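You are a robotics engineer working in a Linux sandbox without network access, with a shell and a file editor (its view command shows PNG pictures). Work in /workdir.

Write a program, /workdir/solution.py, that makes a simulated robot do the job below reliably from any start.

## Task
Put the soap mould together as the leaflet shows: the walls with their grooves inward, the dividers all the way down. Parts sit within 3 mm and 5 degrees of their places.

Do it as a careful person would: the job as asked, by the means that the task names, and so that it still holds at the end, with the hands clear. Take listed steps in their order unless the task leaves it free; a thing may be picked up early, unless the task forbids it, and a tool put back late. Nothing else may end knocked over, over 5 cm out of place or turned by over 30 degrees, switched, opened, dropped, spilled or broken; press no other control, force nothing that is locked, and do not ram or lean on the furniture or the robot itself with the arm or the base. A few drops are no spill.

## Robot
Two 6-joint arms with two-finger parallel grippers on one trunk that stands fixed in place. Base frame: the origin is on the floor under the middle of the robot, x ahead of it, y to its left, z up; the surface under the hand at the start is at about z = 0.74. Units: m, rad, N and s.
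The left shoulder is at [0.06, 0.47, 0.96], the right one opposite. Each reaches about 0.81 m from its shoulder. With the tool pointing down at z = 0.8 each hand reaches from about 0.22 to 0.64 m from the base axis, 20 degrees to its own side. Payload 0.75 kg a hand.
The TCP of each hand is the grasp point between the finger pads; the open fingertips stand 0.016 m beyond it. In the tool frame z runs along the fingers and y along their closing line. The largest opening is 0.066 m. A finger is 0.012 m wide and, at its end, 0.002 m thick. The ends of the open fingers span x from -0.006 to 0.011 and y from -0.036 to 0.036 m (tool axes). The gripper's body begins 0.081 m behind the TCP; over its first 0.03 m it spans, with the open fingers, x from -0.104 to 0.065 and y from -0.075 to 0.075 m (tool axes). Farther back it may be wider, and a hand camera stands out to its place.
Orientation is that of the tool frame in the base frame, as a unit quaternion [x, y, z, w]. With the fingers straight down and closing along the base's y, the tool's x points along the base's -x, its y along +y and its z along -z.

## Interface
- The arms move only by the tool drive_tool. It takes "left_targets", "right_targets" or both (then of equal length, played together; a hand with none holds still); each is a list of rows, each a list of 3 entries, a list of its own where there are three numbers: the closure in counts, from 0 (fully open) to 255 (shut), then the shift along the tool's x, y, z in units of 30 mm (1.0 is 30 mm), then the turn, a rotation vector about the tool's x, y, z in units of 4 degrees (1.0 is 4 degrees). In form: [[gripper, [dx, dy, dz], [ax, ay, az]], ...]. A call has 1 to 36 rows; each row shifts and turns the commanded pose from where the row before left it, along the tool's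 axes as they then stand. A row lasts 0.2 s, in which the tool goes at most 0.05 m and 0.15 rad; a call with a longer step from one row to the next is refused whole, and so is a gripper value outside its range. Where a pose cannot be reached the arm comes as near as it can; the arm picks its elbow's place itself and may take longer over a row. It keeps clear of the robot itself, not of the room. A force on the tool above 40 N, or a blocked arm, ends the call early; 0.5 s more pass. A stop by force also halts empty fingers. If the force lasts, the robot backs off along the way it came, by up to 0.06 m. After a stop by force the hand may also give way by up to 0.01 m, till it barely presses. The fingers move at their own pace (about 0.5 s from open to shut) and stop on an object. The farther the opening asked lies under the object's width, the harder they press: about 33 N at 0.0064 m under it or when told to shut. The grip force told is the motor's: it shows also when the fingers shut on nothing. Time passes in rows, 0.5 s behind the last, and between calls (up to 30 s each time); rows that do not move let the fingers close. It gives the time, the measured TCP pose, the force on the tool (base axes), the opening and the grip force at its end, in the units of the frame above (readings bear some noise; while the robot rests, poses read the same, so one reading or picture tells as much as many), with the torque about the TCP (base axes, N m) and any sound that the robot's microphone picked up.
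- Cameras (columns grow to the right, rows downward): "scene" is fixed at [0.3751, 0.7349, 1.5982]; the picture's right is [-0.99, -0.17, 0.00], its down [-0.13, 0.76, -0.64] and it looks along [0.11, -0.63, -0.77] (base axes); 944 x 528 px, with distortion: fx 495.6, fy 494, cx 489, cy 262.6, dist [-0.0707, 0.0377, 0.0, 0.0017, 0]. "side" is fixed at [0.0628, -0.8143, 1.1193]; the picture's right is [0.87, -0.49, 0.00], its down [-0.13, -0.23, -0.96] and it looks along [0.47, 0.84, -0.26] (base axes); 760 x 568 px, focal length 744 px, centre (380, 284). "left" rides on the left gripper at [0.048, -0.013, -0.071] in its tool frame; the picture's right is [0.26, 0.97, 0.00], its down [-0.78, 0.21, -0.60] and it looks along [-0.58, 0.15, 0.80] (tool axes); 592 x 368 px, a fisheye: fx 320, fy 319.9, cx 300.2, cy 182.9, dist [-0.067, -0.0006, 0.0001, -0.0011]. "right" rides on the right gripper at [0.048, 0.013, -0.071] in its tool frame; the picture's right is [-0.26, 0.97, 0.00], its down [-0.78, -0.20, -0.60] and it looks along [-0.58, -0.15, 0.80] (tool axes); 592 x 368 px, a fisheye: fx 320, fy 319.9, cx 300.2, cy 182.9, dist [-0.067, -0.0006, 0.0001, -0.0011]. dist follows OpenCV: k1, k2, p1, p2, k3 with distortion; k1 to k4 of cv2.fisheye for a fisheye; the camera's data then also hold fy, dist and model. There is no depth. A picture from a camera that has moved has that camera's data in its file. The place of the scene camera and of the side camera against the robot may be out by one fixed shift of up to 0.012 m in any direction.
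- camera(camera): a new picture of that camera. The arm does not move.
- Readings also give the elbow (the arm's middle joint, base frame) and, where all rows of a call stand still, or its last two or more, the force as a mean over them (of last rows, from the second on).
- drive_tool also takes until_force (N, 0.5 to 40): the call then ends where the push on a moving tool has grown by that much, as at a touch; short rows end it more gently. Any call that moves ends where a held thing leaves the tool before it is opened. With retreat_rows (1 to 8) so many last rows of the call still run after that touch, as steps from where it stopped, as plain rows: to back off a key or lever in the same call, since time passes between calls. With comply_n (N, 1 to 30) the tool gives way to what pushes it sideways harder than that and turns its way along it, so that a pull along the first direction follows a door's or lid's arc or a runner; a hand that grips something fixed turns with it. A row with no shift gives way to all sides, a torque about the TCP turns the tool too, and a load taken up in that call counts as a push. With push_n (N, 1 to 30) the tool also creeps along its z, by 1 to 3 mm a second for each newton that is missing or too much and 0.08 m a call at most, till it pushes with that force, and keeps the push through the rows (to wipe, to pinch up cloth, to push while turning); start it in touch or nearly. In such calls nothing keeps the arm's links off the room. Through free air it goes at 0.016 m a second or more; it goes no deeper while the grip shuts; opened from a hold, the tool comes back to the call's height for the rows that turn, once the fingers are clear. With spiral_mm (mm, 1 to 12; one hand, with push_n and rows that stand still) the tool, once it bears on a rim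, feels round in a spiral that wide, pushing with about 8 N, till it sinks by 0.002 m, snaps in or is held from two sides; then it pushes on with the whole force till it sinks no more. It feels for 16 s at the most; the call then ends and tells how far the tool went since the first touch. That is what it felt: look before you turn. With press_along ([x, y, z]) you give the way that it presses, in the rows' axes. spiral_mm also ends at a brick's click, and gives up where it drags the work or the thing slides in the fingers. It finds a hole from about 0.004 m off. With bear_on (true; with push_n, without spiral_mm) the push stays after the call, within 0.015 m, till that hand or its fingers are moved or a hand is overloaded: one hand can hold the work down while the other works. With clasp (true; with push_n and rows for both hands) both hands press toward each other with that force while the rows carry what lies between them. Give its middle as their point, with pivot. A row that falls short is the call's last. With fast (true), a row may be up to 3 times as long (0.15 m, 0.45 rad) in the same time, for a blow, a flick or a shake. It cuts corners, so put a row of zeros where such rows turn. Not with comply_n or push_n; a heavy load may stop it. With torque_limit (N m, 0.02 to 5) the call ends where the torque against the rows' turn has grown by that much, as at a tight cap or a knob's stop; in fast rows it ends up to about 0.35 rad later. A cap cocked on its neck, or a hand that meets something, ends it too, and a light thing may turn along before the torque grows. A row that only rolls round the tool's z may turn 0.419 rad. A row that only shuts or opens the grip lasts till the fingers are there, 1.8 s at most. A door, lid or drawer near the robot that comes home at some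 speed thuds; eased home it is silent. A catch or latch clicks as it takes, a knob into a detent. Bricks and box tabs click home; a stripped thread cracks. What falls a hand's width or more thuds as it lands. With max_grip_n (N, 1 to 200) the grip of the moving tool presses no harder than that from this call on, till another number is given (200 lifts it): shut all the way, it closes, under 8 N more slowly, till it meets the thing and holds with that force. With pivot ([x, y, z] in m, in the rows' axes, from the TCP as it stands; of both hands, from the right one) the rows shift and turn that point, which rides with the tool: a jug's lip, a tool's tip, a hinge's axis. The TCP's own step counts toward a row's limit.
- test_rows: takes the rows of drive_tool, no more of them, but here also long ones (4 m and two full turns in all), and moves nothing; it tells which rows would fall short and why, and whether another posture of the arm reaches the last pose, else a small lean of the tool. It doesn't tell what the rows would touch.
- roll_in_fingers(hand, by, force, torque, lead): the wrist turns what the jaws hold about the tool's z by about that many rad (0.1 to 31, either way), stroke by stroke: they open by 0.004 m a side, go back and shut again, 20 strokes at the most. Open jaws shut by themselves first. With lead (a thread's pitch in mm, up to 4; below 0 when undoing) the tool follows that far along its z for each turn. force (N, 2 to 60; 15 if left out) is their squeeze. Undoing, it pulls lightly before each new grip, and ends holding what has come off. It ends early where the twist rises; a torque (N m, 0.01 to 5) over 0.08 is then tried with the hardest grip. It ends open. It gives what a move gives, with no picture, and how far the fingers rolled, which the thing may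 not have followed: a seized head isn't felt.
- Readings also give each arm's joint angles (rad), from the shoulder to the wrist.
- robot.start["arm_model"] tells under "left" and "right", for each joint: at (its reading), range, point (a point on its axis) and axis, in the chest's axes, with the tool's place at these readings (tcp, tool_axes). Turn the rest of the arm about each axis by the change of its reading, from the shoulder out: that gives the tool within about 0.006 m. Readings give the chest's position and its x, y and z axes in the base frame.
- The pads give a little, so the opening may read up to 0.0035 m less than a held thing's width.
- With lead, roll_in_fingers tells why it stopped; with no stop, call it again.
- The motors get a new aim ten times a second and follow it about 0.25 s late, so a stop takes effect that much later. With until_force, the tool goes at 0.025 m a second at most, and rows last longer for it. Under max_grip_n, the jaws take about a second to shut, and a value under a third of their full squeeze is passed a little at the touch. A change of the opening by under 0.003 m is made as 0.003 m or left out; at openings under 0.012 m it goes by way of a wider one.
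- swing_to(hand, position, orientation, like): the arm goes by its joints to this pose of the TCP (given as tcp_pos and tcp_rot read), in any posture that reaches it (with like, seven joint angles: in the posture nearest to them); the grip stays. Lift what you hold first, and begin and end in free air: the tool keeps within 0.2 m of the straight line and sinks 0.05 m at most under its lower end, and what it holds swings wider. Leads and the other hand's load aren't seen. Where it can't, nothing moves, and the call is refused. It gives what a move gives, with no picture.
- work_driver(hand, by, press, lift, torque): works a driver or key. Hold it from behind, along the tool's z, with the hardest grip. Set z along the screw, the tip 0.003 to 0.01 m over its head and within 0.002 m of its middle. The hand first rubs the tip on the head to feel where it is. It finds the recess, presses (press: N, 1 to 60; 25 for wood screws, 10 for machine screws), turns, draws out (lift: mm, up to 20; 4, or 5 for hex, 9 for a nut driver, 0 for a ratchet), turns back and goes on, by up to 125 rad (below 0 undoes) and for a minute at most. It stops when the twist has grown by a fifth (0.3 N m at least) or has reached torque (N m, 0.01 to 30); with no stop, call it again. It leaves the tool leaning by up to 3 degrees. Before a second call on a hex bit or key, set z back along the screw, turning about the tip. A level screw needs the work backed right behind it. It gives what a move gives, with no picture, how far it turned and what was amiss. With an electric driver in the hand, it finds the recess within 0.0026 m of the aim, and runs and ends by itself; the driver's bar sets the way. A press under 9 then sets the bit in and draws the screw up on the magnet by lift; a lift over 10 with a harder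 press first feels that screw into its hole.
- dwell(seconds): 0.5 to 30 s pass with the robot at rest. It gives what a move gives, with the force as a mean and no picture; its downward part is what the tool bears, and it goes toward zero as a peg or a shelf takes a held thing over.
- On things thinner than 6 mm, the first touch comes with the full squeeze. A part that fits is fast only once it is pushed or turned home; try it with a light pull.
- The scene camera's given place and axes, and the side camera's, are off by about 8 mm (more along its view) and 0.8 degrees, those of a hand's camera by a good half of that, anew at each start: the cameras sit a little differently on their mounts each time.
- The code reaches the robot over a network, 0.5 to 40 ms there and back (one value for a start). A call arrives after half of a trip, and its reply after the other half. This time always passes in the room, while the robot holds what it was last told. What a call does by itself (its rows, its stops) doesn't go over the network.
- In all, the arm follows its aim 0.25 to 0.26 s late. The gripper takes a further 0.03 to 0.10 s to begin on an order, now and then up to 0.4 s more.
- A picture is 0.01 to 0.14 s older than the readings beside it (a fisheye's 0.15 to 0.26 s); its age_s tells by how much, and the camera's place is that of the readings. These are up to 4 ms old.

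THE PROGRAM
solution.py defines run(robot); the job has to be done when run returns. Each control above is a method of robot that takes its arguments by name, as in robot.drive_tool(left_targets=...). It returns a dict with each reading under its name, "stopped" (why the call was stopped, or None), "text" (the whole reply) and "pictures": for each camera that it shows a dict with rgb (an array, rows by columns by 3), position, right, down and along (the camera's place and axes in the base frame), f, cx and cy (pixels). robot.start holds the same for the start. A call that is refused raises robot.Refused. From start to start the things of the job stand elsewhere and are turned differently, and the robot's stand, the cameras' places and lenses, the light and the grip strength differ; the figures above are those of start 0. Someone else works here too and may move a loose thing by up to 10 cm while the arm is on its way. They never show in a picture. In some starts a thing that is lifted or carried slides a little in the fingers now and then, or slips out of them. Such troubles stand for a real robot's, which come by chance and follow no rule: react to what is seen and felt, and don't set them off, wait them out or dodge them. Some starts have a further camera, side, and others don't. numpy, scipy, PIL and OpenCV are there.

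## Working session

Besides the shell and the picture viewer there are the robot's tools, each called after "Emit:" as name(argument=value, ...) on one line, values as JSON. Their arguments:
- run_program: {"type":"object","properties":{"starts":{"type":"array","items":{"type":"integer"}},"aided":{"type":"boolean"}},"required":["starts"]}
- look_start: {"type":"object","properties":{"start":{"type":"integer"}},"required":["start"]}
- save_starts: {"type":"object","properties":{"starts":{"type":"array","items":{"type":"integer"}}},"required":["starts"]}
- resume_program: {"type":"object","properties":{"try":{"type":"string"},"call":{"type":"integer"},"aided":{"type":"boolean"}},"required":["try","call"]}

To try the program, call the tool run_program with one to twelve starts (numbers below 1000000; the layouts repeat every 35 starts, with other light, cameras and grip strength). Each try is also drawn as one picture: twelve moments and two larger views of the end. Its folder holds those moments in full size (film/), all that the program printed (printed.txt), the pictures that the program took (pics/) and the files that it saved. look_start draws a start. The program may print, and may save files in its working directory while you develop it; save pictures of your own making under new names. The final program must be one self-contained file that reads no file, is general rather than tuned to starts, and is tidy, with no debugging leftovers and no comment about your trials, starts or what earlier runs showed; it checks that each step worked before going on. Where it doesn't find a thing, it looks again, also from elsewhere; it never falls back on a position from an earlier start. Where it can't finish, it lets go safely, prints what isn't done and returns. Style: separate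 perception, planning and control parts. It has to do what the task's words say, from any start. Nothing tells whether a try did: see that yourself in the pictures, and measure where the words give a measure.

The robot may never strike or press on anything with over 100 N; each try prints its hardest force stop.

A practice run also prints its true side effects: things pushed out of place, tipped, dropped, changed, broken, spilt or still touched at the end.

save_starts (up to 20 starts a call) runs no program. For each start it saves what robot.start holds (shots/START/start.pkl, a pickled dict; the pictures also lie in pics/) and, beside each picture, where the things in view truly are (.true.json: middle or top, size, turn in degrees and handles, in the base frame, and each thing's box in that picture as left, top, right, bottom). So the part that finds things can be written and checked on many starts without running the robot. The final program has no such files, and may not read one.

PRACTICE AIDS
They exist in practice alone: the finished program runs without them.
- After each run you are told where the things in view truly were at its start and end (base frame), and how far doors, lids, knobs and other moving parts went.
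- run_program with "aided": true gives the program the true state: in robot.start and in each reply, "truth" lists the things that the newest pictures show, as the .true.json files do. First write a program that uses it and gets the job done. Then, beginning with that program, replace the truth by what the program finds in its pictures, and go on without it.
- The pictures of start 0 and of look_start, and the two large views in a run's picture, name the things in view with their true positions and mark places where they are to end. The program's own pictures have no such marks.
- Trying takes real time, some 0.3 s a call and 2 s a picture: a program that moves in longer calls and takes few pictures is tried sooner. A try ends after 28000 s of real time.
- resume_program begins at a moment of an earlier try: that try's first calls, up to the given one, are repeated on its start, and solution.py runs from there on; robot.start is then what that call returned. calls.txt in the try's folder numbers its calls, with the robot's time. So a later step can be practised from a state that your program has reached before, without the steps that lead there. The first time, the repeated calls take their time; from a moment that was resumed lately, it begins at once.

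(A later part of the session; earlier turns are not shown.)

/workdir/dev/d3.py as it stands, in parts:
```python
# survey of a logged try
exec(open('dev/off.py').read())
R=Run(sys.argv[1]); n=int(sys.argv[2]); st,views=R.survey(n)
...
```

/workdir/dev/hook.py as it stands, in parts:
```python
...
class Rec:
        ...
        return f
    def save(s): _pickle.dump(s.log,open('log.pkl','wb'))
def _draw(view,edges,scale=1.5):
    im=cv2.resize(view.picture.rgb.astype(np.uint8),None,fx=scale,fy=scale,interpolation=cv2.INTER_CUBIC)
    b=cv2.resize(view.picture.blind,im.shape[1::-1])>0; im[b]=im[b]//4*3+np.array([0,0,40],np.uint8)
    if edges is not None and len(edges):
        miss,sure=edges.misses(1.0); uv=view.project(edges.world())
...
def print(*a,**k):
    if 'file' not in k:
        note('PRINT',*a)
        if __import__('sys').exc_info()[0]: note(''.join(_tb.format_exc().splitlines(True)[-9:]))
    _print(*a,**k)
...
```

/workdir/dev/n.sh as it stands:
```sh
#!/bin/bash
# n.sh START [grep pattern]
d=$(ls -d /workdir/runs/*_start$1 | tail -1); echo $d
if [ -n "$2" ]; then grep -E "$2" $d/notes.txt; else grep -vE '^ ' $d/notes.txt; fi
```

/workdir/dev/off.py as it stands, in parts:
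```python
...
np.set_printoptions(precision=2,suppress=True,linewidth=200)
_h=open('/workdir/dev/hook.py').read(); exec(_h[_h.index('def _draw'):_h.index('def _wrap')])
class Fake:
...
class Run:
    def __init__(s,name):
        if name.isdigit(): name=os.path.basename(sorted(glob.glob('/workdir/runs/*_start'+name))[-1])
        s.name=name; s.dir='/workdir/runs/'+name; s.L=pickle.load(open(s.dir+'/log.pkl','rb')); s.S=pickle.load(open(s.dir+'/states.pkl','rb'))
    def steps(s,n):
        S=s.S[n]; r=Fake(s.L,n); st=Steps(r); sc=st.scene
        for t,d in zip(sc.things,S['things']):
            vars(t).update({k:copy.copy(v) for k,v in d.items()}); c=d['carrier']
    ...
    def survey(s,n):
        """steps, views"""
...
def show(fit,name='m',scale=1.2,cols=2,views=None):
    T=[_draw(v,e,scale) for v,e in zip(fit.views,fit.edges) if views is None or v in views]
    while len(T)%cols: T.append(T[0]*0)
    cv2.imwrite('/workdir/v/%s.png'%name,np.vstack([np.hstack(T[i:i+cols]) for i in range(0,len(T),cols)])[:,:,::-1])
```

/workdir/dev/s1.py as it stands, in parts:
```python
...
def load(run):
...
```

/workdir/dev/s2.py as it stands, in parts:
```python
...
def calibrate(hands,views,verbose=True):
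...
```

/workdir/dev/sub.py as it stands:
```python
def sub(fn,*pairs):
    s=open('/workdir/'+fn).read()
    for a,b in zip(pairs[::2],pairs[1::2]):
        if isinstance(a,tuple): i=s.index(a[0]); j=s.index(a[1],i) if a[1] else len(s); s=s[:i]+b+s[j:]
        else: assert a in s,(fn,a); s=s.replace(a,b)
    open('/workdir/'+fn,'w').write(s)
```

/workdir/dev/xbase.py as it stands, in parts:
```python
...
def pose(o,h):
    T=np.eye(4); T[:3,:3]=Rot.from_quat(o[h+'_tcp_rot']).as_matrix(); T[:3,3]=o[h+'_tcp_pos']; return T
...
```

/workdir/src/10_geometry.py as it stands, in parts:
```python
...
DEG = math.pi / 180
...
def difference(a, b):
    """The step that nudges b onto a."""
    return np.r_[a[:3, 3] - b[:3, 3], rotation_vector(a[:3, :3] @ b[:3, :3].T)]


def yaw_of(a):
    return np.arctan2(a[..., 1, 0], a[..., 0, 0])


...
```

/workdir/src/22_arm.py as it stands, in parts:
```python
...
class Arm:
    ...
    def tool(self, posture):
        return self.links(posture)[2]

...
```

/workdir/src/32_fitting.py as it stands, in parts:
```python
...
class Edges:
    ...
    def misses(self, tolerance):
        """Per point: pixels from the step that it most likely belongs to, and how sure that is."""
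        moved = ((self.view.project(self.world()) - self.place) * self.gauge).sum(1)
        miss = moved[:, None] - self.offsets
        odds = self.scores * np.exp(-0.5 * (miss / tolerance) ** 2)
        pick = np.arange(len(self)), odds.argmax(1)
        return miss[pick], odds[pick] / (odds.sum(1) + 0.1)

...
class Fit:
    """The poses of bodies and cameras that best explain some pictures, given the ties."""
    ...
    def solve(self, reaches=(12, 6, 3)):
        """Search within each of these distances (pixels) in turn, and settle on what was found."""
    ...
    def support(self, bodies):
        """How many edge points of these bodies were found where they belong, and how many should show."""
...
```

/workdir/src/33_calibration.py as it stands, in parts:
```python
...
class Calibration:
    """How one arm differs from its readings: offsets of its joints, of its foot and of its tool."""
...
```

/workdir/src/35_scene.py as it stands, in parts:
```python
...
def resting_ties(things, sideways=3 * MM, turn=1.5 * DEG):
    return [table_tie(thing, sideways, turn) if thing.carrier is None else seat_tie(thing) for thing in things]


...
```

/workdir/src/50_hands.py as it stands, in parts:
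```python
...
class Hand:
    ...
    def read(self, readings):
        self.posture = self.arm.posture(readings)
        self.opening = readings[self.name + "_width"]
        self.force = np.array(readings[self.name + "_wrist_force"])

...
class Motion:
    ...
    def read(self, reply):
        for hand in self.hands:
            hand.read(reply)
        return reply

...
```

```bash
cd /workdir; ls runs/*/log.pkl; dev/n.sh 22 | cut -c1-170; dev/n.sh 20 | sed -n '12,26p' | cut -c1-200;  dev/n.sh 23 | sed -n '12,22p' | cut -c1-200
```

```text
runs/004_start0/log.pkl
runs/005_start0/log.pkl
runs/006_start0/log.pkl
runs/009_start70/log.pkl
runs/009_start71/log.pkl
runs/009_start72/log.pkl
runs/009_start73/log.pkl
runs/009_start74/log.pkl
runs/009_start75/log.pkl
runs/009_start76/log.pkl
runs/009_start77/log.pkl
runs/009_start78/log.pkl
runs/009_start79/log.pkl
runs/009_start80/log.pkl
runs/009_start81/log.pkl
runs/010_start0/log.pkl
runs/011_start0/log.pkl
runs/016_start1/log.pkl
runs/018_start12/log.pkl
/workdir/runs/018_start22
[0] LOOK ROUND
[35] SLIDE [0.01 0.01] [ 0.48 -0.06] 173 -> [0.35 0.02] 180
[40]   look base 439/443 corr l[-1.2 -0.1  0.1] r[ 0.8 -0.4 -0.6]
[43]       reach l [[1.1,-0.3,-0.4]]
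[43]       reach r [[-0.7,0.3,-2.8],[0.0,-0.8,1.0]]
[46]   look base 366/369 corr l[-1.  -0.   0.1] r[ 1.  -0.2 -0.8]
[47]       reach l [[-0.1,1.1,-0.4]]
[47]       reach r [[-0.4,1.0,0.2]]
[50]   look base 354/356 corr l[-0.9 -0.1  0.3] r[ 1.  -0.1 -0.8]
[51] PRINT Setback: the left hand's fingers are 0.0 mm apart
[51]     ~~~~~~~~~~~~~~~~~~~~~^^^^^^^^^^^^^^^^^^^^^^^^^^^^^^^^^^^^^^^^^^
<run_path>.Trouble: the left hand's fingers are 0.0 mm apart

[56] LOOK ROUND
[92] SLIDE [0.01 0.01] [ 0.48 -0.06] 173 -> [0.35 0.02] 180
[97]   look base 420/423 corr l[-1.3  0.1 -0. ] r[ 0.9 -0.4 -0.7]
[99]       reach l [[-0.2,-1.2,0.2]]
[99]       reach r [[0.1,-0.8,2.4]]
[102]   look base 35/365 corr l[-1.3  0.1 -0. ] r[ 0.9 -0.4 -0.7]
[102] PRINT Setback: the base is not where it was
[102]     ~~~~~~~~~~~~~~^^^^^^^^^^^^^^^^^^^^
<run_path>.Trouble: the base is not where it was

[105] LOOK ROUND
[141] SLIDE [0.01 0.01] [ 0.52 -0.03] 175 -> [0.35 0.02] 180
[146]   look base 415/440 corr l[-0.8 -0.8  0.5] r[ 1.  -0.1 -0.3]
[149]       reach l [[0.8,-0.6,0.8]]
[149]       reach r [[-0.0,-0.4,-2.9],[0.1,0.0,-0.8]]
[152]   look base 429/466 corr l[-1.2 -1.  -0.3] r[ 1.4  0.3 -0.6]
[155]       reach l [[-0.6,0.3,-0.7]]
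[155]       reach r [[1.4,1.1,3.2],[-0.9,1.6,-1.8],[-0.1,-0.2,-1.5]]
[158]   look base 439/466 corr l[-1.  -1.1  0.3] r[ 1.   0.2 -0.4]
[159] PRINT Setback: the left hand's fingers are 0.0 mm apart
[159]     ~~~~~~~~~~~~~~~~~~~~~^^^^^^^^^^^^^^^^^^^^^^^^^^^^^^^^^^^^^^^^^^
<run_path>.Trouble: the left hand's fingers are 0.0 mm apart

[159] real 293 s, cpu 33 s
[66]       reach l [[1.9,1.0,4.3],[-1.5,-0.2,0.6],[-0.6,-0.2,0.8]]
[66]       reach r [[-0.2,-1.3,0.8]]
[69]   look base 147/147 corr l[-0.  -1.5  0.4] r[ 0.   1.5 -2.2]
[72]       reach l [[-0.3,-0.4,-1.0]]
[72]       reach r [[-1.4,1.4,-0.9],[1.6,0.8,1.7],[1.6,0.2,-1.1]]
[75]   look base 129/130 corr l[-1.  -0.2  0.6] r[ 0.8  0.9 -1.2]
[79] STOPPED stopped in row 5 (right hand): the force on the tool passed its limit at 40 N (the readings are from after the stop); the commanded pose is now the measured one
[79] PRINT Setback: a move was stopped: stopped in row 5 (right hand): the force on the tool passed its limit at 40 N (the readings are from after the stop); the commanded pose is now the measured one
[79]   File "solution.py", line 2101, in slide_base
<run_path>.Trouble: a move was stopped: stopped in row 5 (right hand): the force on the tool passed its limit at 40 N (the readings are from after the stop); the commanded pose is now the measured one

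[86] LOOK ROUND
[122] SLIDE [0.01 0.01] [ 0.41 -0.03] 133 -> [0.35 0.05] 180
[127]   look base 327/343 corr l[-0.4  0.1 -1. ] r[ 0.4 -0.5 -0.9]
[130]       reach l [[-1.6,5.1,-11.1],[0.3,0.5,-1.8]]
[63]       reach l [[0.3,-1.1,0.8]]
[63]       reach r [[-0.4,2.4,-1.6],[-0.2,-0.6,-0.8]]
[66]   look base 297/346 corr l[-0.5 -0.2 -1.8] r[ 0.5 -1.   0.1]
[68]       reach l [[-0.7,1.0,-2.6],[-0.2,-0.9,0.7]]
[68]       reach r [[-0.4,-0.2,-0.3]]
[71]   look base 293/355 corr l[-0.4  0.2 -2.3] r[ 0.4 -0.4  0.2]
[75] STOPPED stopped in row 3 (left hand): the held thing left the tool; the commanded pose is now the measured one
[75] PRINT Setback: a move was stopped: stopped in row 3 (left hand): the held thing left the tool; the commanded pose is now the measured one
[75]   File "solution.py", line 2101, in slide_base
<run_path>.Trouble: a move was stopped: stopped in row 3 (left hand): the held thing left the tool; the commanded pose is now the measured one
```

```bash
cd /workdir; dev/n.sh 19 | awk -F'[][]' '$2>=375' | cut -c1-190; dev/n.sh 21 | awk -F'[][]' '$2>=379 && ($2<480 || $2>720)' | grep -v reach | cut -c1-170; tail -12 runs/018_start21/notes.txt | cut -c1-150
```

```text
[375]   look short 226/237 base 1602/1739 corr l[-0.7 -0.5 -0.7] r[ 0.7  0.5 -0.7]
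[375]   PLACED [[1.2, -0.1, 0.2], [1.2, -0.0, 0.0]]
[375] TAKE right short divider 5 c3.5 off-19 tilt15 lean0
[379]   look short 118/128 corr r[ 0.1  0.4 -1.2]
[381]       reach r [[0.8,-0.6,-1.2]]
[383]   look short 139/154 corr r[-0.1 -0.1 -1.1]
[384]   closed in [-0.05 -0.99  0.6 ]
[386] STOPPED stopped in row 8 (right hand): the held thing left the tool; the commanded pose is now the measured one
[386] PRINT Setback: a move was stopped: stopped in row 8 (right hand): the held thing left the tool; the commanded pose is now the measured one
[386]   File "solution.py", line 1913, in straight
[390] LOOK ROUND
[425] TAKE right short divider 5 c3.4 off-19 tilt15 lean0
[428]   look short 104/119 corr r[ 0.4  0.2 -1.1]
[432]       reach r [[-0.8,-2.8,-6.6],[0.6,-1.7,-4.1],[0.1,-0.6,-1.9]]
[434]   look short 121/133 corr r[-0.4  0.3 -2. ]
[435]       reach r [[0.1,-0.3,-0.8]]
[437]   look short 113/130 corr r[-1.1 -0.  -2.2]
[438]       reach r [[-0.8,-0.5,-0.5]]
[440]   look short 124/134 corr r[-0.5 -0.  -2.1]
[441]   closed in [ 0.14 -0.55  0.5 ]
[443]   taken w2.8 grip [0.01 0.   0.52]
[448]   look short 153/200 base 1369/1494 corr l[-0.7 -0.6 -0.9] r[ 0.5 -0.  -0.4]
[448]     miss x-9.4 y2.9,3.5 z24.2,23.7 roll0.3 grip [ 7.7  0.2 -5.7] [ 0.3 -0.2 -0.1] sd [0.39 0.19 0.28] F [0. 0. 2.]
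[450]       reach r [[-1.3,-0.4,-2.7],[-0.5,0.2,-0.2]]
[453]   look short 173/215 base 1337/1478 corr l[-0.5 -0.6 -1. ] r[ 0.4  0.5 -0.6]
[453]     miss x0.5 y1.0,0.4 z3.8,4.0 roll0.2 grip [ 7.9  0.3 -5.6] [ 0.2 -0.3  0.1] sd [0.4  0.17 0.29] F [-1. -1.  3.]
[457]   look short 175/200 base 1277/1408 corr l[-0.9 -0.5 -1.3] r[ 1.   0.5 -0.7]
[457]     miss x1.8 y-0.6,-0.9 z-9.2,-1.7 roll0.5 grip [ 8.7  0.5 -5.6] [-0.1  2.3 -0.1] sd [0.44 0.17 0.28] F [-3. -8.  5.]
[461]   look short 134/159 base 1177/1300 corr l[-0.4 -1.  -0.8] r[ 0.7  0.7 -0.6]
[461]     miss x9.2 y-0.8,-1.3 z-42.2,-0.5 roll0.2 grip [12.8  0.6 -6.4] [-0.6 16.1  0.1] sd [0.56 0.23 0.32] F [-10. -20.  23.]
[461] PRINT Setback: the right hand cannot reach along a line
[461]   File "solution.py", line 2193, in push_home
[463] LOOK ROUND
[498] PRINT Setback: the right hand cannot bring the short divider anywhere
[498]   File "solution.py", line 2277, in run
[498] real 885 s, cpu 56 s
[379]   look short 255/280 base 1818/1976 corr l[-0.2  0.1 -0.1] r[ 0.1 -0.6 -1.6]
[379]   PLACED [[0.8, -0.3, 0.2], [0.8, -0.2, 0.2]]
[379] TAKE right short divider 5 c2.9 off-19 tilt10 lean0
[384]   look short 117/139 corr r[-0.5  0.6  0.4]
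[390]   look short 122/155 corr r[0.  0.2 0.1]
[391]   closed in [-0.58  0.92  1.07]
[393]   taken w3.2 grip [ 0.39 -0.    1.16]
[399]   look short 212/234 base 1184/1327 corr l[ 0.2  0.  -0.1] r[-0.1 -0.6 -0.8]
[399]     miss x3.2 y3.8,1.9 z25.5,24.0 roll0.1 grip [-1.3 -0.6  0.1] [ 0.1 -0.5  0.1] sd [0.4  0.19 0.31] F [-5. -7. -1.]
[403]   look short 183/218 base 1082/1277 corr l[-0.1 -0.1 -0. ] r[-0.1 -0.3 -1.3]
[403]     miss x0.8 y1.1,1.1 z4.8,4.7 roll0.5 grip [-1.5 -0.5 -0.4] [ 0.  -0.6  0.1] sd [0.4  0.19 0.34] F [-4. -6.  0.]
[407]   look short 197/210 base 1083/1231 corr l[-0.4 -0.1  0. ] r[ 0.6 -0.1 -1.2]
[407]     miss x1.4 y0.1,0.1 z-3.1,-1.8 roll0.3 grip [-1.2 -0.6  0.1] [ 0.  -0.5  0.1] sd [0.41 0.18 0.35] F [3. 0. 6.]
[411]   look short 163/196 base 898/1065 corr l[-0.3 -0.2  0.4] r[-0.5 -0.  -1.4]
[411]     miss x10.9 y1.7,-1.5 z-42.6,1.3 roll2.6 grip [ 3.3  0.  -1.2] [-3.4 15.2  1.2] sd [0.41 0.23 0.35] F [ -9. -14.  24.]
[415]   look short 148/183 base 776/965 corr l[-0.5  0.9 -0.1] r[ 0.3 -0.8 -2.2]
[415]     miss x15.4 y-1.9,-1.4 z-42.7,5.0 roll-3.3 grip [  7.1  -0.5 -12.4] [-0.6 30.1  1.5] sd [0.41 0.25 0.33] F [-0. -0. 13.]
[415]     DRAW OUT
[415]   File "solution.py", line 2201, in draw_out
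[416] LOOK ROUND
[457]   look short 157/207 base 1040/1165 corr l[-0.  -0.8 -0.1] r[ 0.3 -0.1 -1.4]
[457]     miss x10.6 y-2.0,2.3 z4.9,49.1 roll0.6 grip [  5.1  -0.2 -11.5] [-0.4 15.6  0. ] sd [0.37 0.19 0.29] F [-6. -7.  0.]
[462]   look short 168/198 base 1097/1210 corr l[-0.5 -0.7 -0.3] r[ 0.9  0.2 -2. ]
[462]     miss x0.0 y0.4,0.4 z5.3,5.1 roll-0.4 grip [  4.9  -0.2 -12.1] [-0.2 15.8  0. ] sd [0.38 0.18 0.26] F [2. 2. 2.]
[466]   look short 158/185 base 1042/1152 corr l[-0.5 -0.5 -0.1] r[ 0.7  0.3 -1.5]
[466]     miss x-0.2 y-0.3,-0.4 z-6.5,-6.9 roll-0.5 grip [  5.   -0.3 -11.6] [-0.1 15.6  0.1] sd [0.4  0.19 0.29] F [2. 2. 3.]
[470]   look short 70/76 base 832/935 corr l[-0.9  0.7 -0.2] r[ 0.3 -1.3 -1.4]
[470]     miss x-1.2 y0.3,-0.3 z-39.8,-40.1 roll-0.9 grip [  7.7  -1.3 -10.9] [ 0.3 15.9  0.9] sd [0.62 0.27 0.44] F [ -5. -10.  14.]
[470]     WIGGLE
[474]   look short 74/86 base 874/979 corr l[-1.   1.5 -0.4] r[ 0.  -1.3 -1.7]
[474]     miss x-0.3 y0.3,-0.3 z-39.9,-40.1 roll-1.0 grip [  7.4  -1.4 -11.1] [ 0.4 16.2  1.2] sd [0.59 0.28 0.45] F [-6. -5.  5.]
[474]     WIGGLE
[478]   look short 77/87 base 855/956 corr l[-0.3  1.2 -0.2] r[ 0.3 -1.1 -1.5]
[478]     miss x-1.3 y-0.4,-0.4 z-38.9,-40.9 roll-0.8 grip [  7.3  -1.2 -11.4] [ 0.3 16.1  1.1] sd [0.66 0.28 0.46] F [-3. -4.  8.]
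[743]   look short 171/202 base 1010/1093 corr l[-0.1 -0.4 -0.3] r[ 0.2 -0.2 -1.8]
[743]     miss x-2.2 y-3.1,-3.1 z25.4,9.5 roll-0.7 grip [ 1.8 -0.4 -7.5] [ 0.3 -0.7 -0.5] sd [0.36 0.22 0.34] F [-5. -5.  1.]
[747]   look short 179/201 base 984/1083 corr l[-0.5 -0.9 -0.5] r[ 1.   0.4 -1.3]
[747]     miss x0.2 y1.3,-0.6 z4.9,4.8 roll-0.6 grip [ 1.2 -1.  -6. ] [ 1.  -0.9  0.2] sd [0.35 0.19 0.31] F [2. 2. 2.]
[751]   look short 163/176 base 918/1009 corr l[-0.4 -0.9 -0.6] r[ 0.6  0.6 -1.8]
[751]     miss x0.1 y-0.2,-0.8 z-6.2,-7.2 roll-0.3 grip [ 1.1 -0.6 -6.5] [ 0.6 -1.3 -0.2] sd [0.35 0.19 0.33] F [2. 2. 2.]
[755]   look short 83/96 base 690/791 corr l[-0.4  0.4 -0.1] r[ 0.3 -0.4 -1.7]
[755]     miss x-1.9 y0.4,1.2 z-42.9,-43.8 roll0.8 grip [ 2.8 -0.4 -7.3] [-0.  -0.9 -0.9] sd [0.48 0.28 0.58] F [ 0. -2.  8.]
[762]   look short 176/193 base 1256/1361 corr l[-0.5 -0.2 -0.3] r[ 0.2  0.3 -2.1]
[762]   PLACED [[-0.2, -0.1, 0.2], [-0.2, -0.4, 0.1]]
[762] EXC Traceback (most recent call last):
[762] PRINT EXC OverflowError('cannot convert float infinity to integer')
[762]   File "solution.py", line 2250, in bring_base_near
[762] real 1607 s, cpu 82 s
[762] PRINT EXC OverflowError('cannot convert float infinity to integer')
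[762]   File "solution.py", line 2250, in bring_base_near
    if stations.well_placed():
       ~~~~~~~~~~~~~~~~~~~~^^
  File "solution.py", line 1608, in well_placed
    return self.cost(self.scene.base.pose) < self.costs.min(initial=np.inf) + 4.5
                                             ~~~~~~~~~~~~~~^^^^^^^^^^^^^^^^
    return umr_minimum(a, axis, None, out, keepdims, initial, where)
OverflowError: cannot convert float infinity to integer

[762] real 1607 s, cpu 82 s
```

```bash
cd /workdir; python3 - <<'EOF'
import cv2,numpy as np,pickle
np.set_printoptions(precision=2,suppress=True,linewidth=200)
a=[cv2.imread('runs/018_start22/look%03d.jpg'%n) for n in (50,158)]
cv2.imwrite('v/m.png',cv2.resize(np.vstack(a),None,fx=0.85,fy=0.85,interpolation=cv2.INTER_AREA))
import glob
for d in sorted(glob.glob('runs/018*')):
    S=pickle.load(open(d+'/states.pkl','rb')); s=S[max(S)]
    print(d[9:],*[ (h['mount'][:3,3]*1000) for h in s['hands']], s['hands'][0]['offsets'][9:12]*1000, s['hands'][1]['offsets'][9:12]*1000)
EOF
```

```text
start12 [ 48.04 -10.07 -75.38] [ 52.09  13.12 -70.79] [ 2.05 -0.17 -1.18] [ 0.11  0.4  -1.43]
start19 [ 49.67  -7.75 -77.48] [ 49.42  13.47 -77.87] [ 0.77  0.39 -0.34] [ 0.69  0.5  -1.73]
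start20 [ 50.34 -15.84 -78.75] [ 50.41  10.78 -70.11] [ 0.94  0.1  -1.91] [ 1.    0.43 -1.24]
start21 [ 44.2   -7.9  -65.68] [ 40.67  10.02 -68.36] [ 1.11 -0.09 -1.12] [ 0.99  0.43 -1.97]
start22 [ 47.64 -12.17 -72.64] [ 49.37  13.58 -63.72] [-3.42  0.58 10.93] [ 1.11  0.79 -1.39]
start23 [ 52.59 -10.03 -67.64] [ 46.45  15.77 -62.54] [ 0.9   0.06 -1.04] [ 1.1   0.72 -1.71]
start24 [ 42.7  -12.11 -69.7 ] [ 43.11   7.7  -71.39] [ 1.06  0.43 -0.24] [ 0.91  0.72 -2.05]
start25 [ 37.93 -10.09 -66.25] [ 52.68  11.96 -69.35] [0.39 0.57 0.19] [ 0.65  0.95 -2.23]
start26 [ 45.37 -10.41 -70.86] [ 39.56  13.26 -65.54] [ 0.52  0.38 -0.08] [ 1.09  0.44 -1.31]
start27 [ 47.33  -9.87 -71.68] [ 45.43  12.02 -69.87] [ 0.63  0.21 -0.89] [ 1.35  0.76 -1.48]
start28 [ 46.04 -10.77 -73.75] [ 41.68   9.85 -71.52] [ 0.5   0.56 -0.84] [ 0.83  0.33 -1.6 ]
start8 [ 53.2  -15.29 -76.27] [ 41.27   8.64 -62.16] [ 1.08 -0.08 -0.72] [ 0.82  0.65 -1.56]
```

View /workdir/v/m.png

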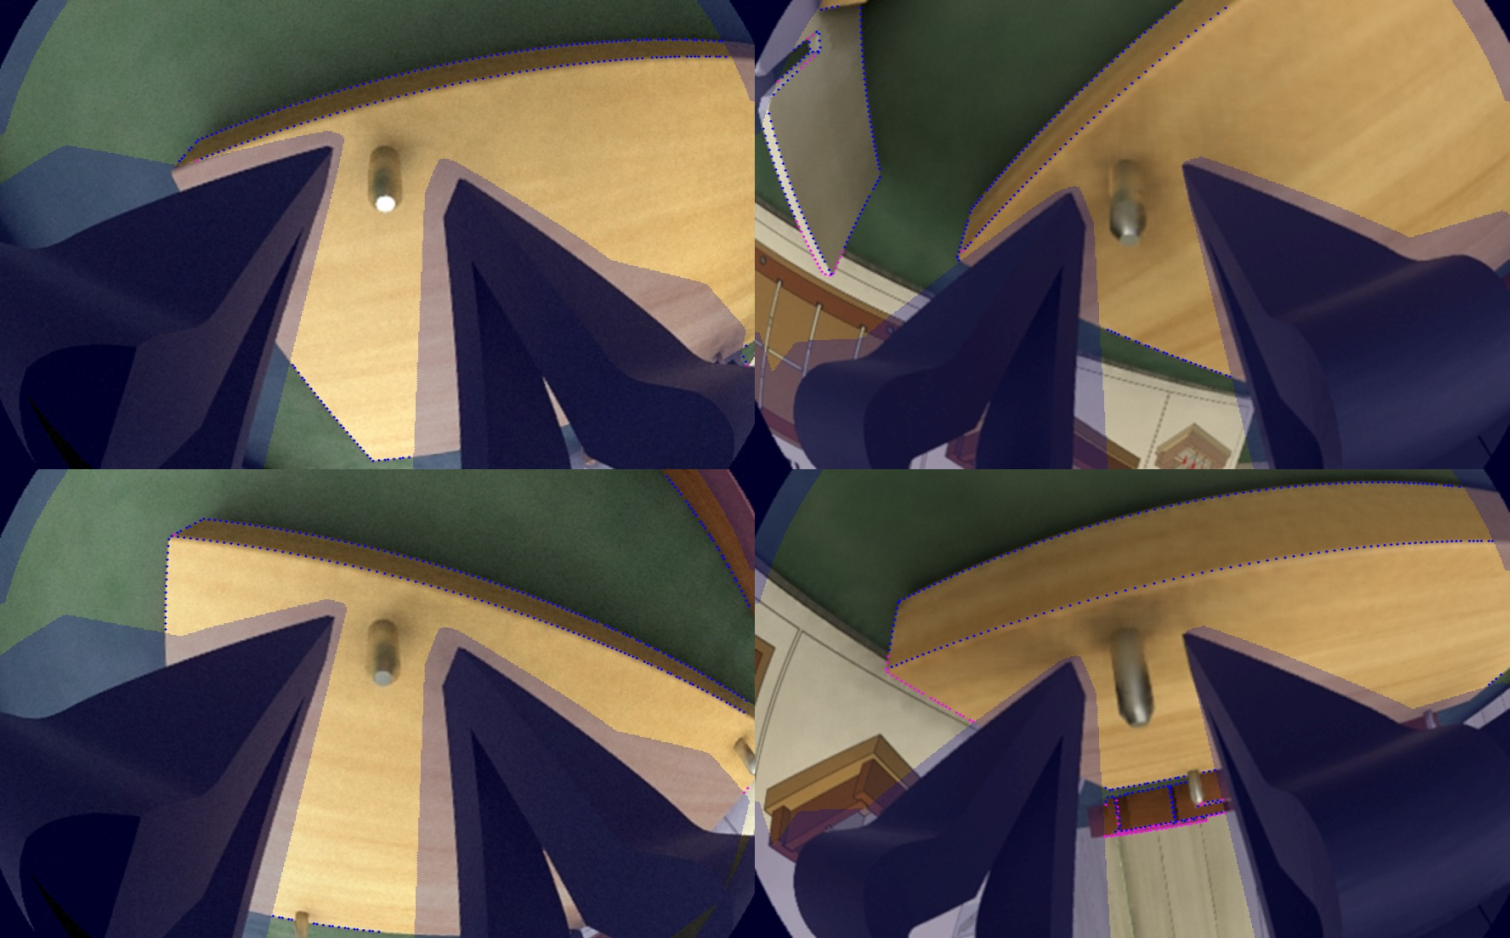

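```bash
cd /workdir; rm -rf runs/00[4-9]* runs/010* runs/011*; python3 - <<'EOF'
exec(open('/workdir/dev/sub.py').read())
sub('dev/hook.py',"    def save(s): _pickle.dump(s.log,open('log.pkl','wb'))",
'''    def save(s):
        def small(n,o):
            P={c:dict(d,rgb=cv2.imencode('.jpg',np.asarray(d['rgb'])[:,:,:3],[cv2.IMWRITE_JPEG_QUALITY,96,cv2.IMWRITE_JPEG_SAMPLING_FACTOR,cv2.IMWRITE_JPEG_SAMPLING_FACTOR_444])[1].tobytes()) for c,d in (o.get('pictures') or {}).items() if n in('start','camera')}
            return dict(o,pictures=P)
        _pickle.dump([(n,k,small(n,o)) for n,k,o in s.log],open('log.pkl','wb'))''')
sub('dev/off.py',"; s.S=pickle.load(open(s.dir+'/states.pkl','rb'))","""; s.S=pickle.load(open(s.dir+'/states.pkl','rb'))
        for _,_,o in s.L:
            for d in (o.get('pictures') or {}).values():
                if isinstance(d['rgb'],bytes): d['rgb']=cv2.imdecode(np.frombuffer(d['rgb'],np.uint8),1)""")
EOF
cat dev/d3.py; python3 - <<'EOF'
exec(open('/workdir/dev/off.py').read())
r=Run('018_start12'); print({k:v['kind'] for k,v in r.S.items()})
for n in (35,69,103):
    st,views=r.survey(n); sc=st.scene
    lost=st.eyes.survey(views); print(n,list(map(str,lost)),sc.base.pose[:2,3])
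    for h in st.hands: print('  ',h.calibration.offsets/Calibration.SPREAD)
    if n==35:
        f=Fit(views,[sc.base],resting_ties([sc.base])).solve((3,)); show(f,scale=0.65,cols=4,views=[v for v in views if v.hand is st.hands[0]])
EOF
```

```text
# survey of a logged try
exec(open('dev/off.py').read())
R=Run(sys.argv[1]); n=int(sys.argv[2]); st,views=R.survey(n)
t0=Finder.trial
def tr(s,t,w,*a):
    r=t0(s,t,w,*a); print('  ',t,w[:3,3],'%.0f'%(yaw_of(w)/DEG),'->',r[2][:3,3],'%.0f'%(yaw_of(r[2])/DEG),'merit %.0f share %.2f'%r[:2]); return r
Finder.trial=tr
try: print('lost',list(map(str,st.eyes.survey(views))))
except Trouble as e: print(e)
for h in st.hands: print(h.calibration.offsets/h.calibration.SPREAD)
for t in R.L[0][2]['truth']: print(t['name'],t['centre'],t['yaw'])
f=Fit(views,st.scene.things,[]); f.edges=[Edges(v,f.bodies).search(2.5) for v in views]; show(f,'m',0.8,3)
{35: 'survey', 69: 'survey', 103: 'survey', 106: 'look', 111: 'look', 122: 'look', 128: 'look', 134: 'look'}
35 ['side wall', 'side wall', 'end wall', 'end wall'] [ 0.48 -0.16]
   [ 0.06 -1.65  0.31 -0.41  0.12  0.01 -0.26  0.3   0.56  1.09  0.21 -1.   -0.16  0.43  0.  ]
   [-1.05 -0.22 -0.74  1.87  0.57  0.24  0.24 -0.26  0.36 -0.45  0.67 -0.23  0.05  0.38  0.03]
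69 ['side wall', 'side wall', 'end wall', 'end wall'] [ 0.43 -0.13]
   [ 7.23  0.66  3.54 -2.16  6.68  3.51  2.89  1.47 -0.11 -2.39  3.4   0.98 -9.31 -1.67  0.47]
   [ 4.62 -0.37 -0.73  1.86  0.63  0.21 -2.9  -1.48  0.09 -0.46  0.61  0.03  0.21  0.27  0.03]
103 [] [ 0.47 -0.16]
   [-0.78  0.26  0.08  1.57  1.97  0.37 -0.36  0.53  0.45  1.71 -0.14 -0.99 -0.26 -0.68  0.05]
   [-0.77 -0.08 -0.54  1.91  0.5   0.22  0.38 -0.54  0.27  0.09  0.34 -1.19  0.    0.06  0.03]
```

View /workdir/v/m.png

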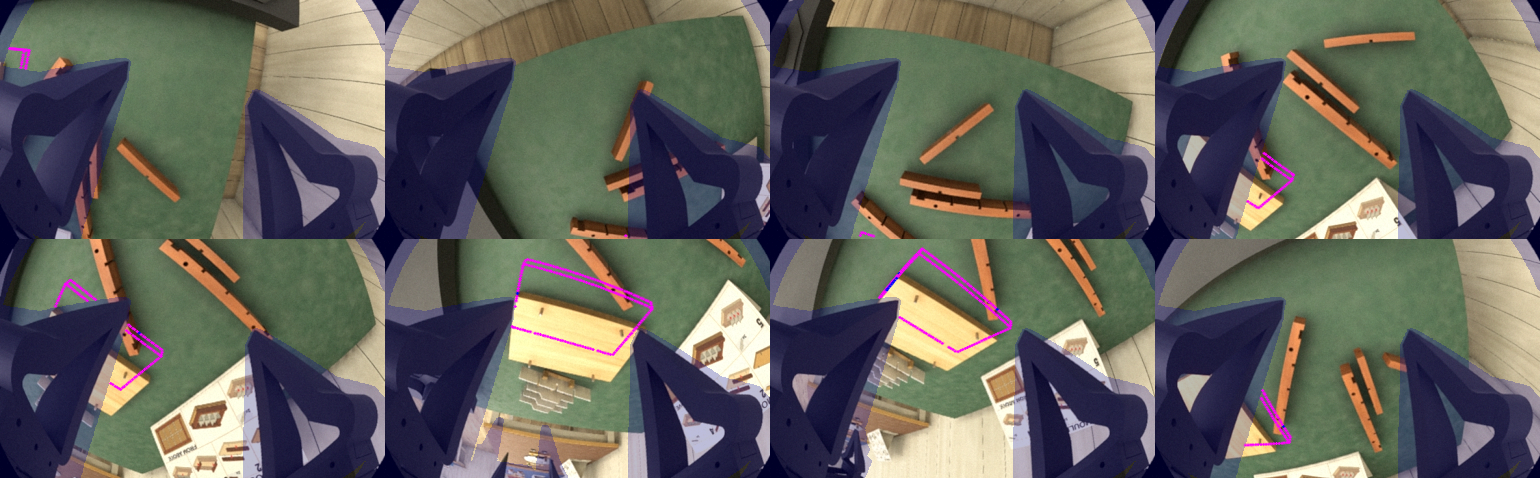

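```bash
cd /workdir; cat > dev/q2.py <<'EOF'
exec(open('/workdir/dev/off.py').read())
r=Run('018_start12')
s0=Fit.solve
def sv(s,reaches=(12,6,3)):
    s0(s,reaches)
    if len(s.views)==1: print('   single',s.views[0].hand.name,views.index(s.views[0])//2,s.support(s.bodies),s.bodies[0].pose[:2,3],'%.0f'%(yaw_of(s.bodies[0].pose)/DEG),difference(s.views[0].body.pose,s.views[0].hand.tool if 0 else s.views[0].hand.calibration.tool(s.views[0].posture))[3:]/DEG)
    else:
        print('  joint',[(v.hand.name[0],int(((e.misses(1.)[1]>.4)&(np.abs(e.misses(1.)[0])<1.2)).sum()),len(e)) for v,e in zip(s.views,s.edges) if len(e)>20])
    return s
Fit.solve=sv
for n in (35,69):
    st,views=r.survey(n); st.eyes.calibrate(views)
    for h in st.hands: print('  ',h.calibration.offsets/Calibration.SPREAD)
EOF
python3 dev/q2.py
```

```text
   single right 0 (163, 164) [ 0.48 -0.17] 0 [ 5.41  1.97 -0.39]
   single right 1 (123, 124) [ 0.47 -0.17] 1 [ 5.48  1.71 -0.41]
   single right 2 (154, 155) [ 0.47 -0.17] 1 [5.28 1.81 0.04]
   single left 3 (52, 52) [ 0.55 -0.32] 93 [-2.59  4.83  0.7 ]
   single right 3 (192, 200) [ 0.48 -0.17] -1 [ 4.74  2.61 -0.07]
   single left 4 (56, 57) [ 0.56 -0.32] 95 [-2.65  4.83  0.72]
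   single right 4 (108, 108) [ 0.48 -0.17] -1 [4.27 2.85 0.02]
   single left 5 (160, 166) [ 0.49 -0.18] 1 [ 6.16 -0.68 -0.31]
   single left 6 (92, 153) [ 0.55 -0.3 ] 101 [-4.37  6.67  1.28]
   single right 6 (94, 94) [ 0.49 -0.16] 1 [ 3.48  4.27 -0.11]
  joint [('r', 163, 164), ('r', 123, 124), ('r', 156, 156), ('l', 1, 53), ('r', 193, 201), ('l', 0, 98), ('r', 108, 108), ('l', 0, 188), ('r', 95, 95)]
  joint [('l', 0, 24), ('r', 163, 164), ('r', 124, 124), ('r', 156, 156), ('l', 1, 54), ('r', 193, 201), ('l', 1, 98), ('r', 109, 109), ('l', 3, 189), ('r', 52, 52), ('l', 11, 189), ('r', 96, 96), ('l', 1, 61), ('r', 171, 185)]
   [ 0.06 -1.65  0.31 -0.41  0.12  0.01 -0.26  0.3   0.56  1.09  0.21 -1.   -0.16  0.43  0.  ]
   [-1.05 -0.22 -0.74  1.87  0.57  0.24  0.24 -0.26  0.36 -0.45  0.67 -0.23  0.05  0.38  0.03]
   single right 0 (63, 63) [ 0.47 -0.17] 0 [ 5.43  2.33 -0.53]
   single right 1 (106, 106) [ 0.47 -0.17] 1 [ 5.35  1.62 -0.45]
   single right 2 (120, 120) [ 0.47 -0.17] 1 [ 5.13  1.83 -0.01]
   single right 3 (194, 198) [ 0.48 -0.17] -0 [ 4.81  2.69 -0.11]
   single right 4 (115, 115) [ 0.48 -0.17] -0 [ 4.53  2.98 -0.01]
   single left 5 (148, 156) [ 0.49 -0.18] 1 [ 6.22 -0.42  0.34]
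   single right 5 (75, 75) [ 0.52 -0.18] 2 [ 1.76 -0.6  -0.04]
   single left 6 (85, 116) [ 0.54 -0.3 ] 102 [-4.53  7.13  1.27]
   single right 6 (94, 94) [ 0.49 -0.16] 1 [ 3.25  4.6  -0.1 ]
   single right 7 (163, 163) [ 0.48 -0.16] 0 [ 3.33  4.69 -0.45]
  joint [('r', 63, 63), ('r', 106, 106), ('r', 120, 120), ('r', 195, 199), ('r', 115, 115), ('l', 99, 159), ('r', 74, 74), ('l', 11, 110), ('r', 92, 92), ('r', 163, 163)]
  joint [('r', 63, 63), ('r', 106, 106), ('l', 1, 30), ('r', 120, 120), ('l', 0, 56), ('r', 195, 199), ('l', 7, 57), ('r', 115, 115), ('l', 101, 155), ('r', 74, 74), ('l', 12, 113), ('r', 93, 93), ('r', 163, 163)]
   [ 7.23  0.66  3.54 -2.16  6.68  3.51  2.89  1.47 -0.11 -2.39  3.4   0.98 -9.31 -1.67  0.47]
   [ 4.62 -0.37 -0.73  1.86  0.63  0.21 -2.9  -1.48  0.09 -0.46  0.61  0.03  0.21  0.27  0.03]
```

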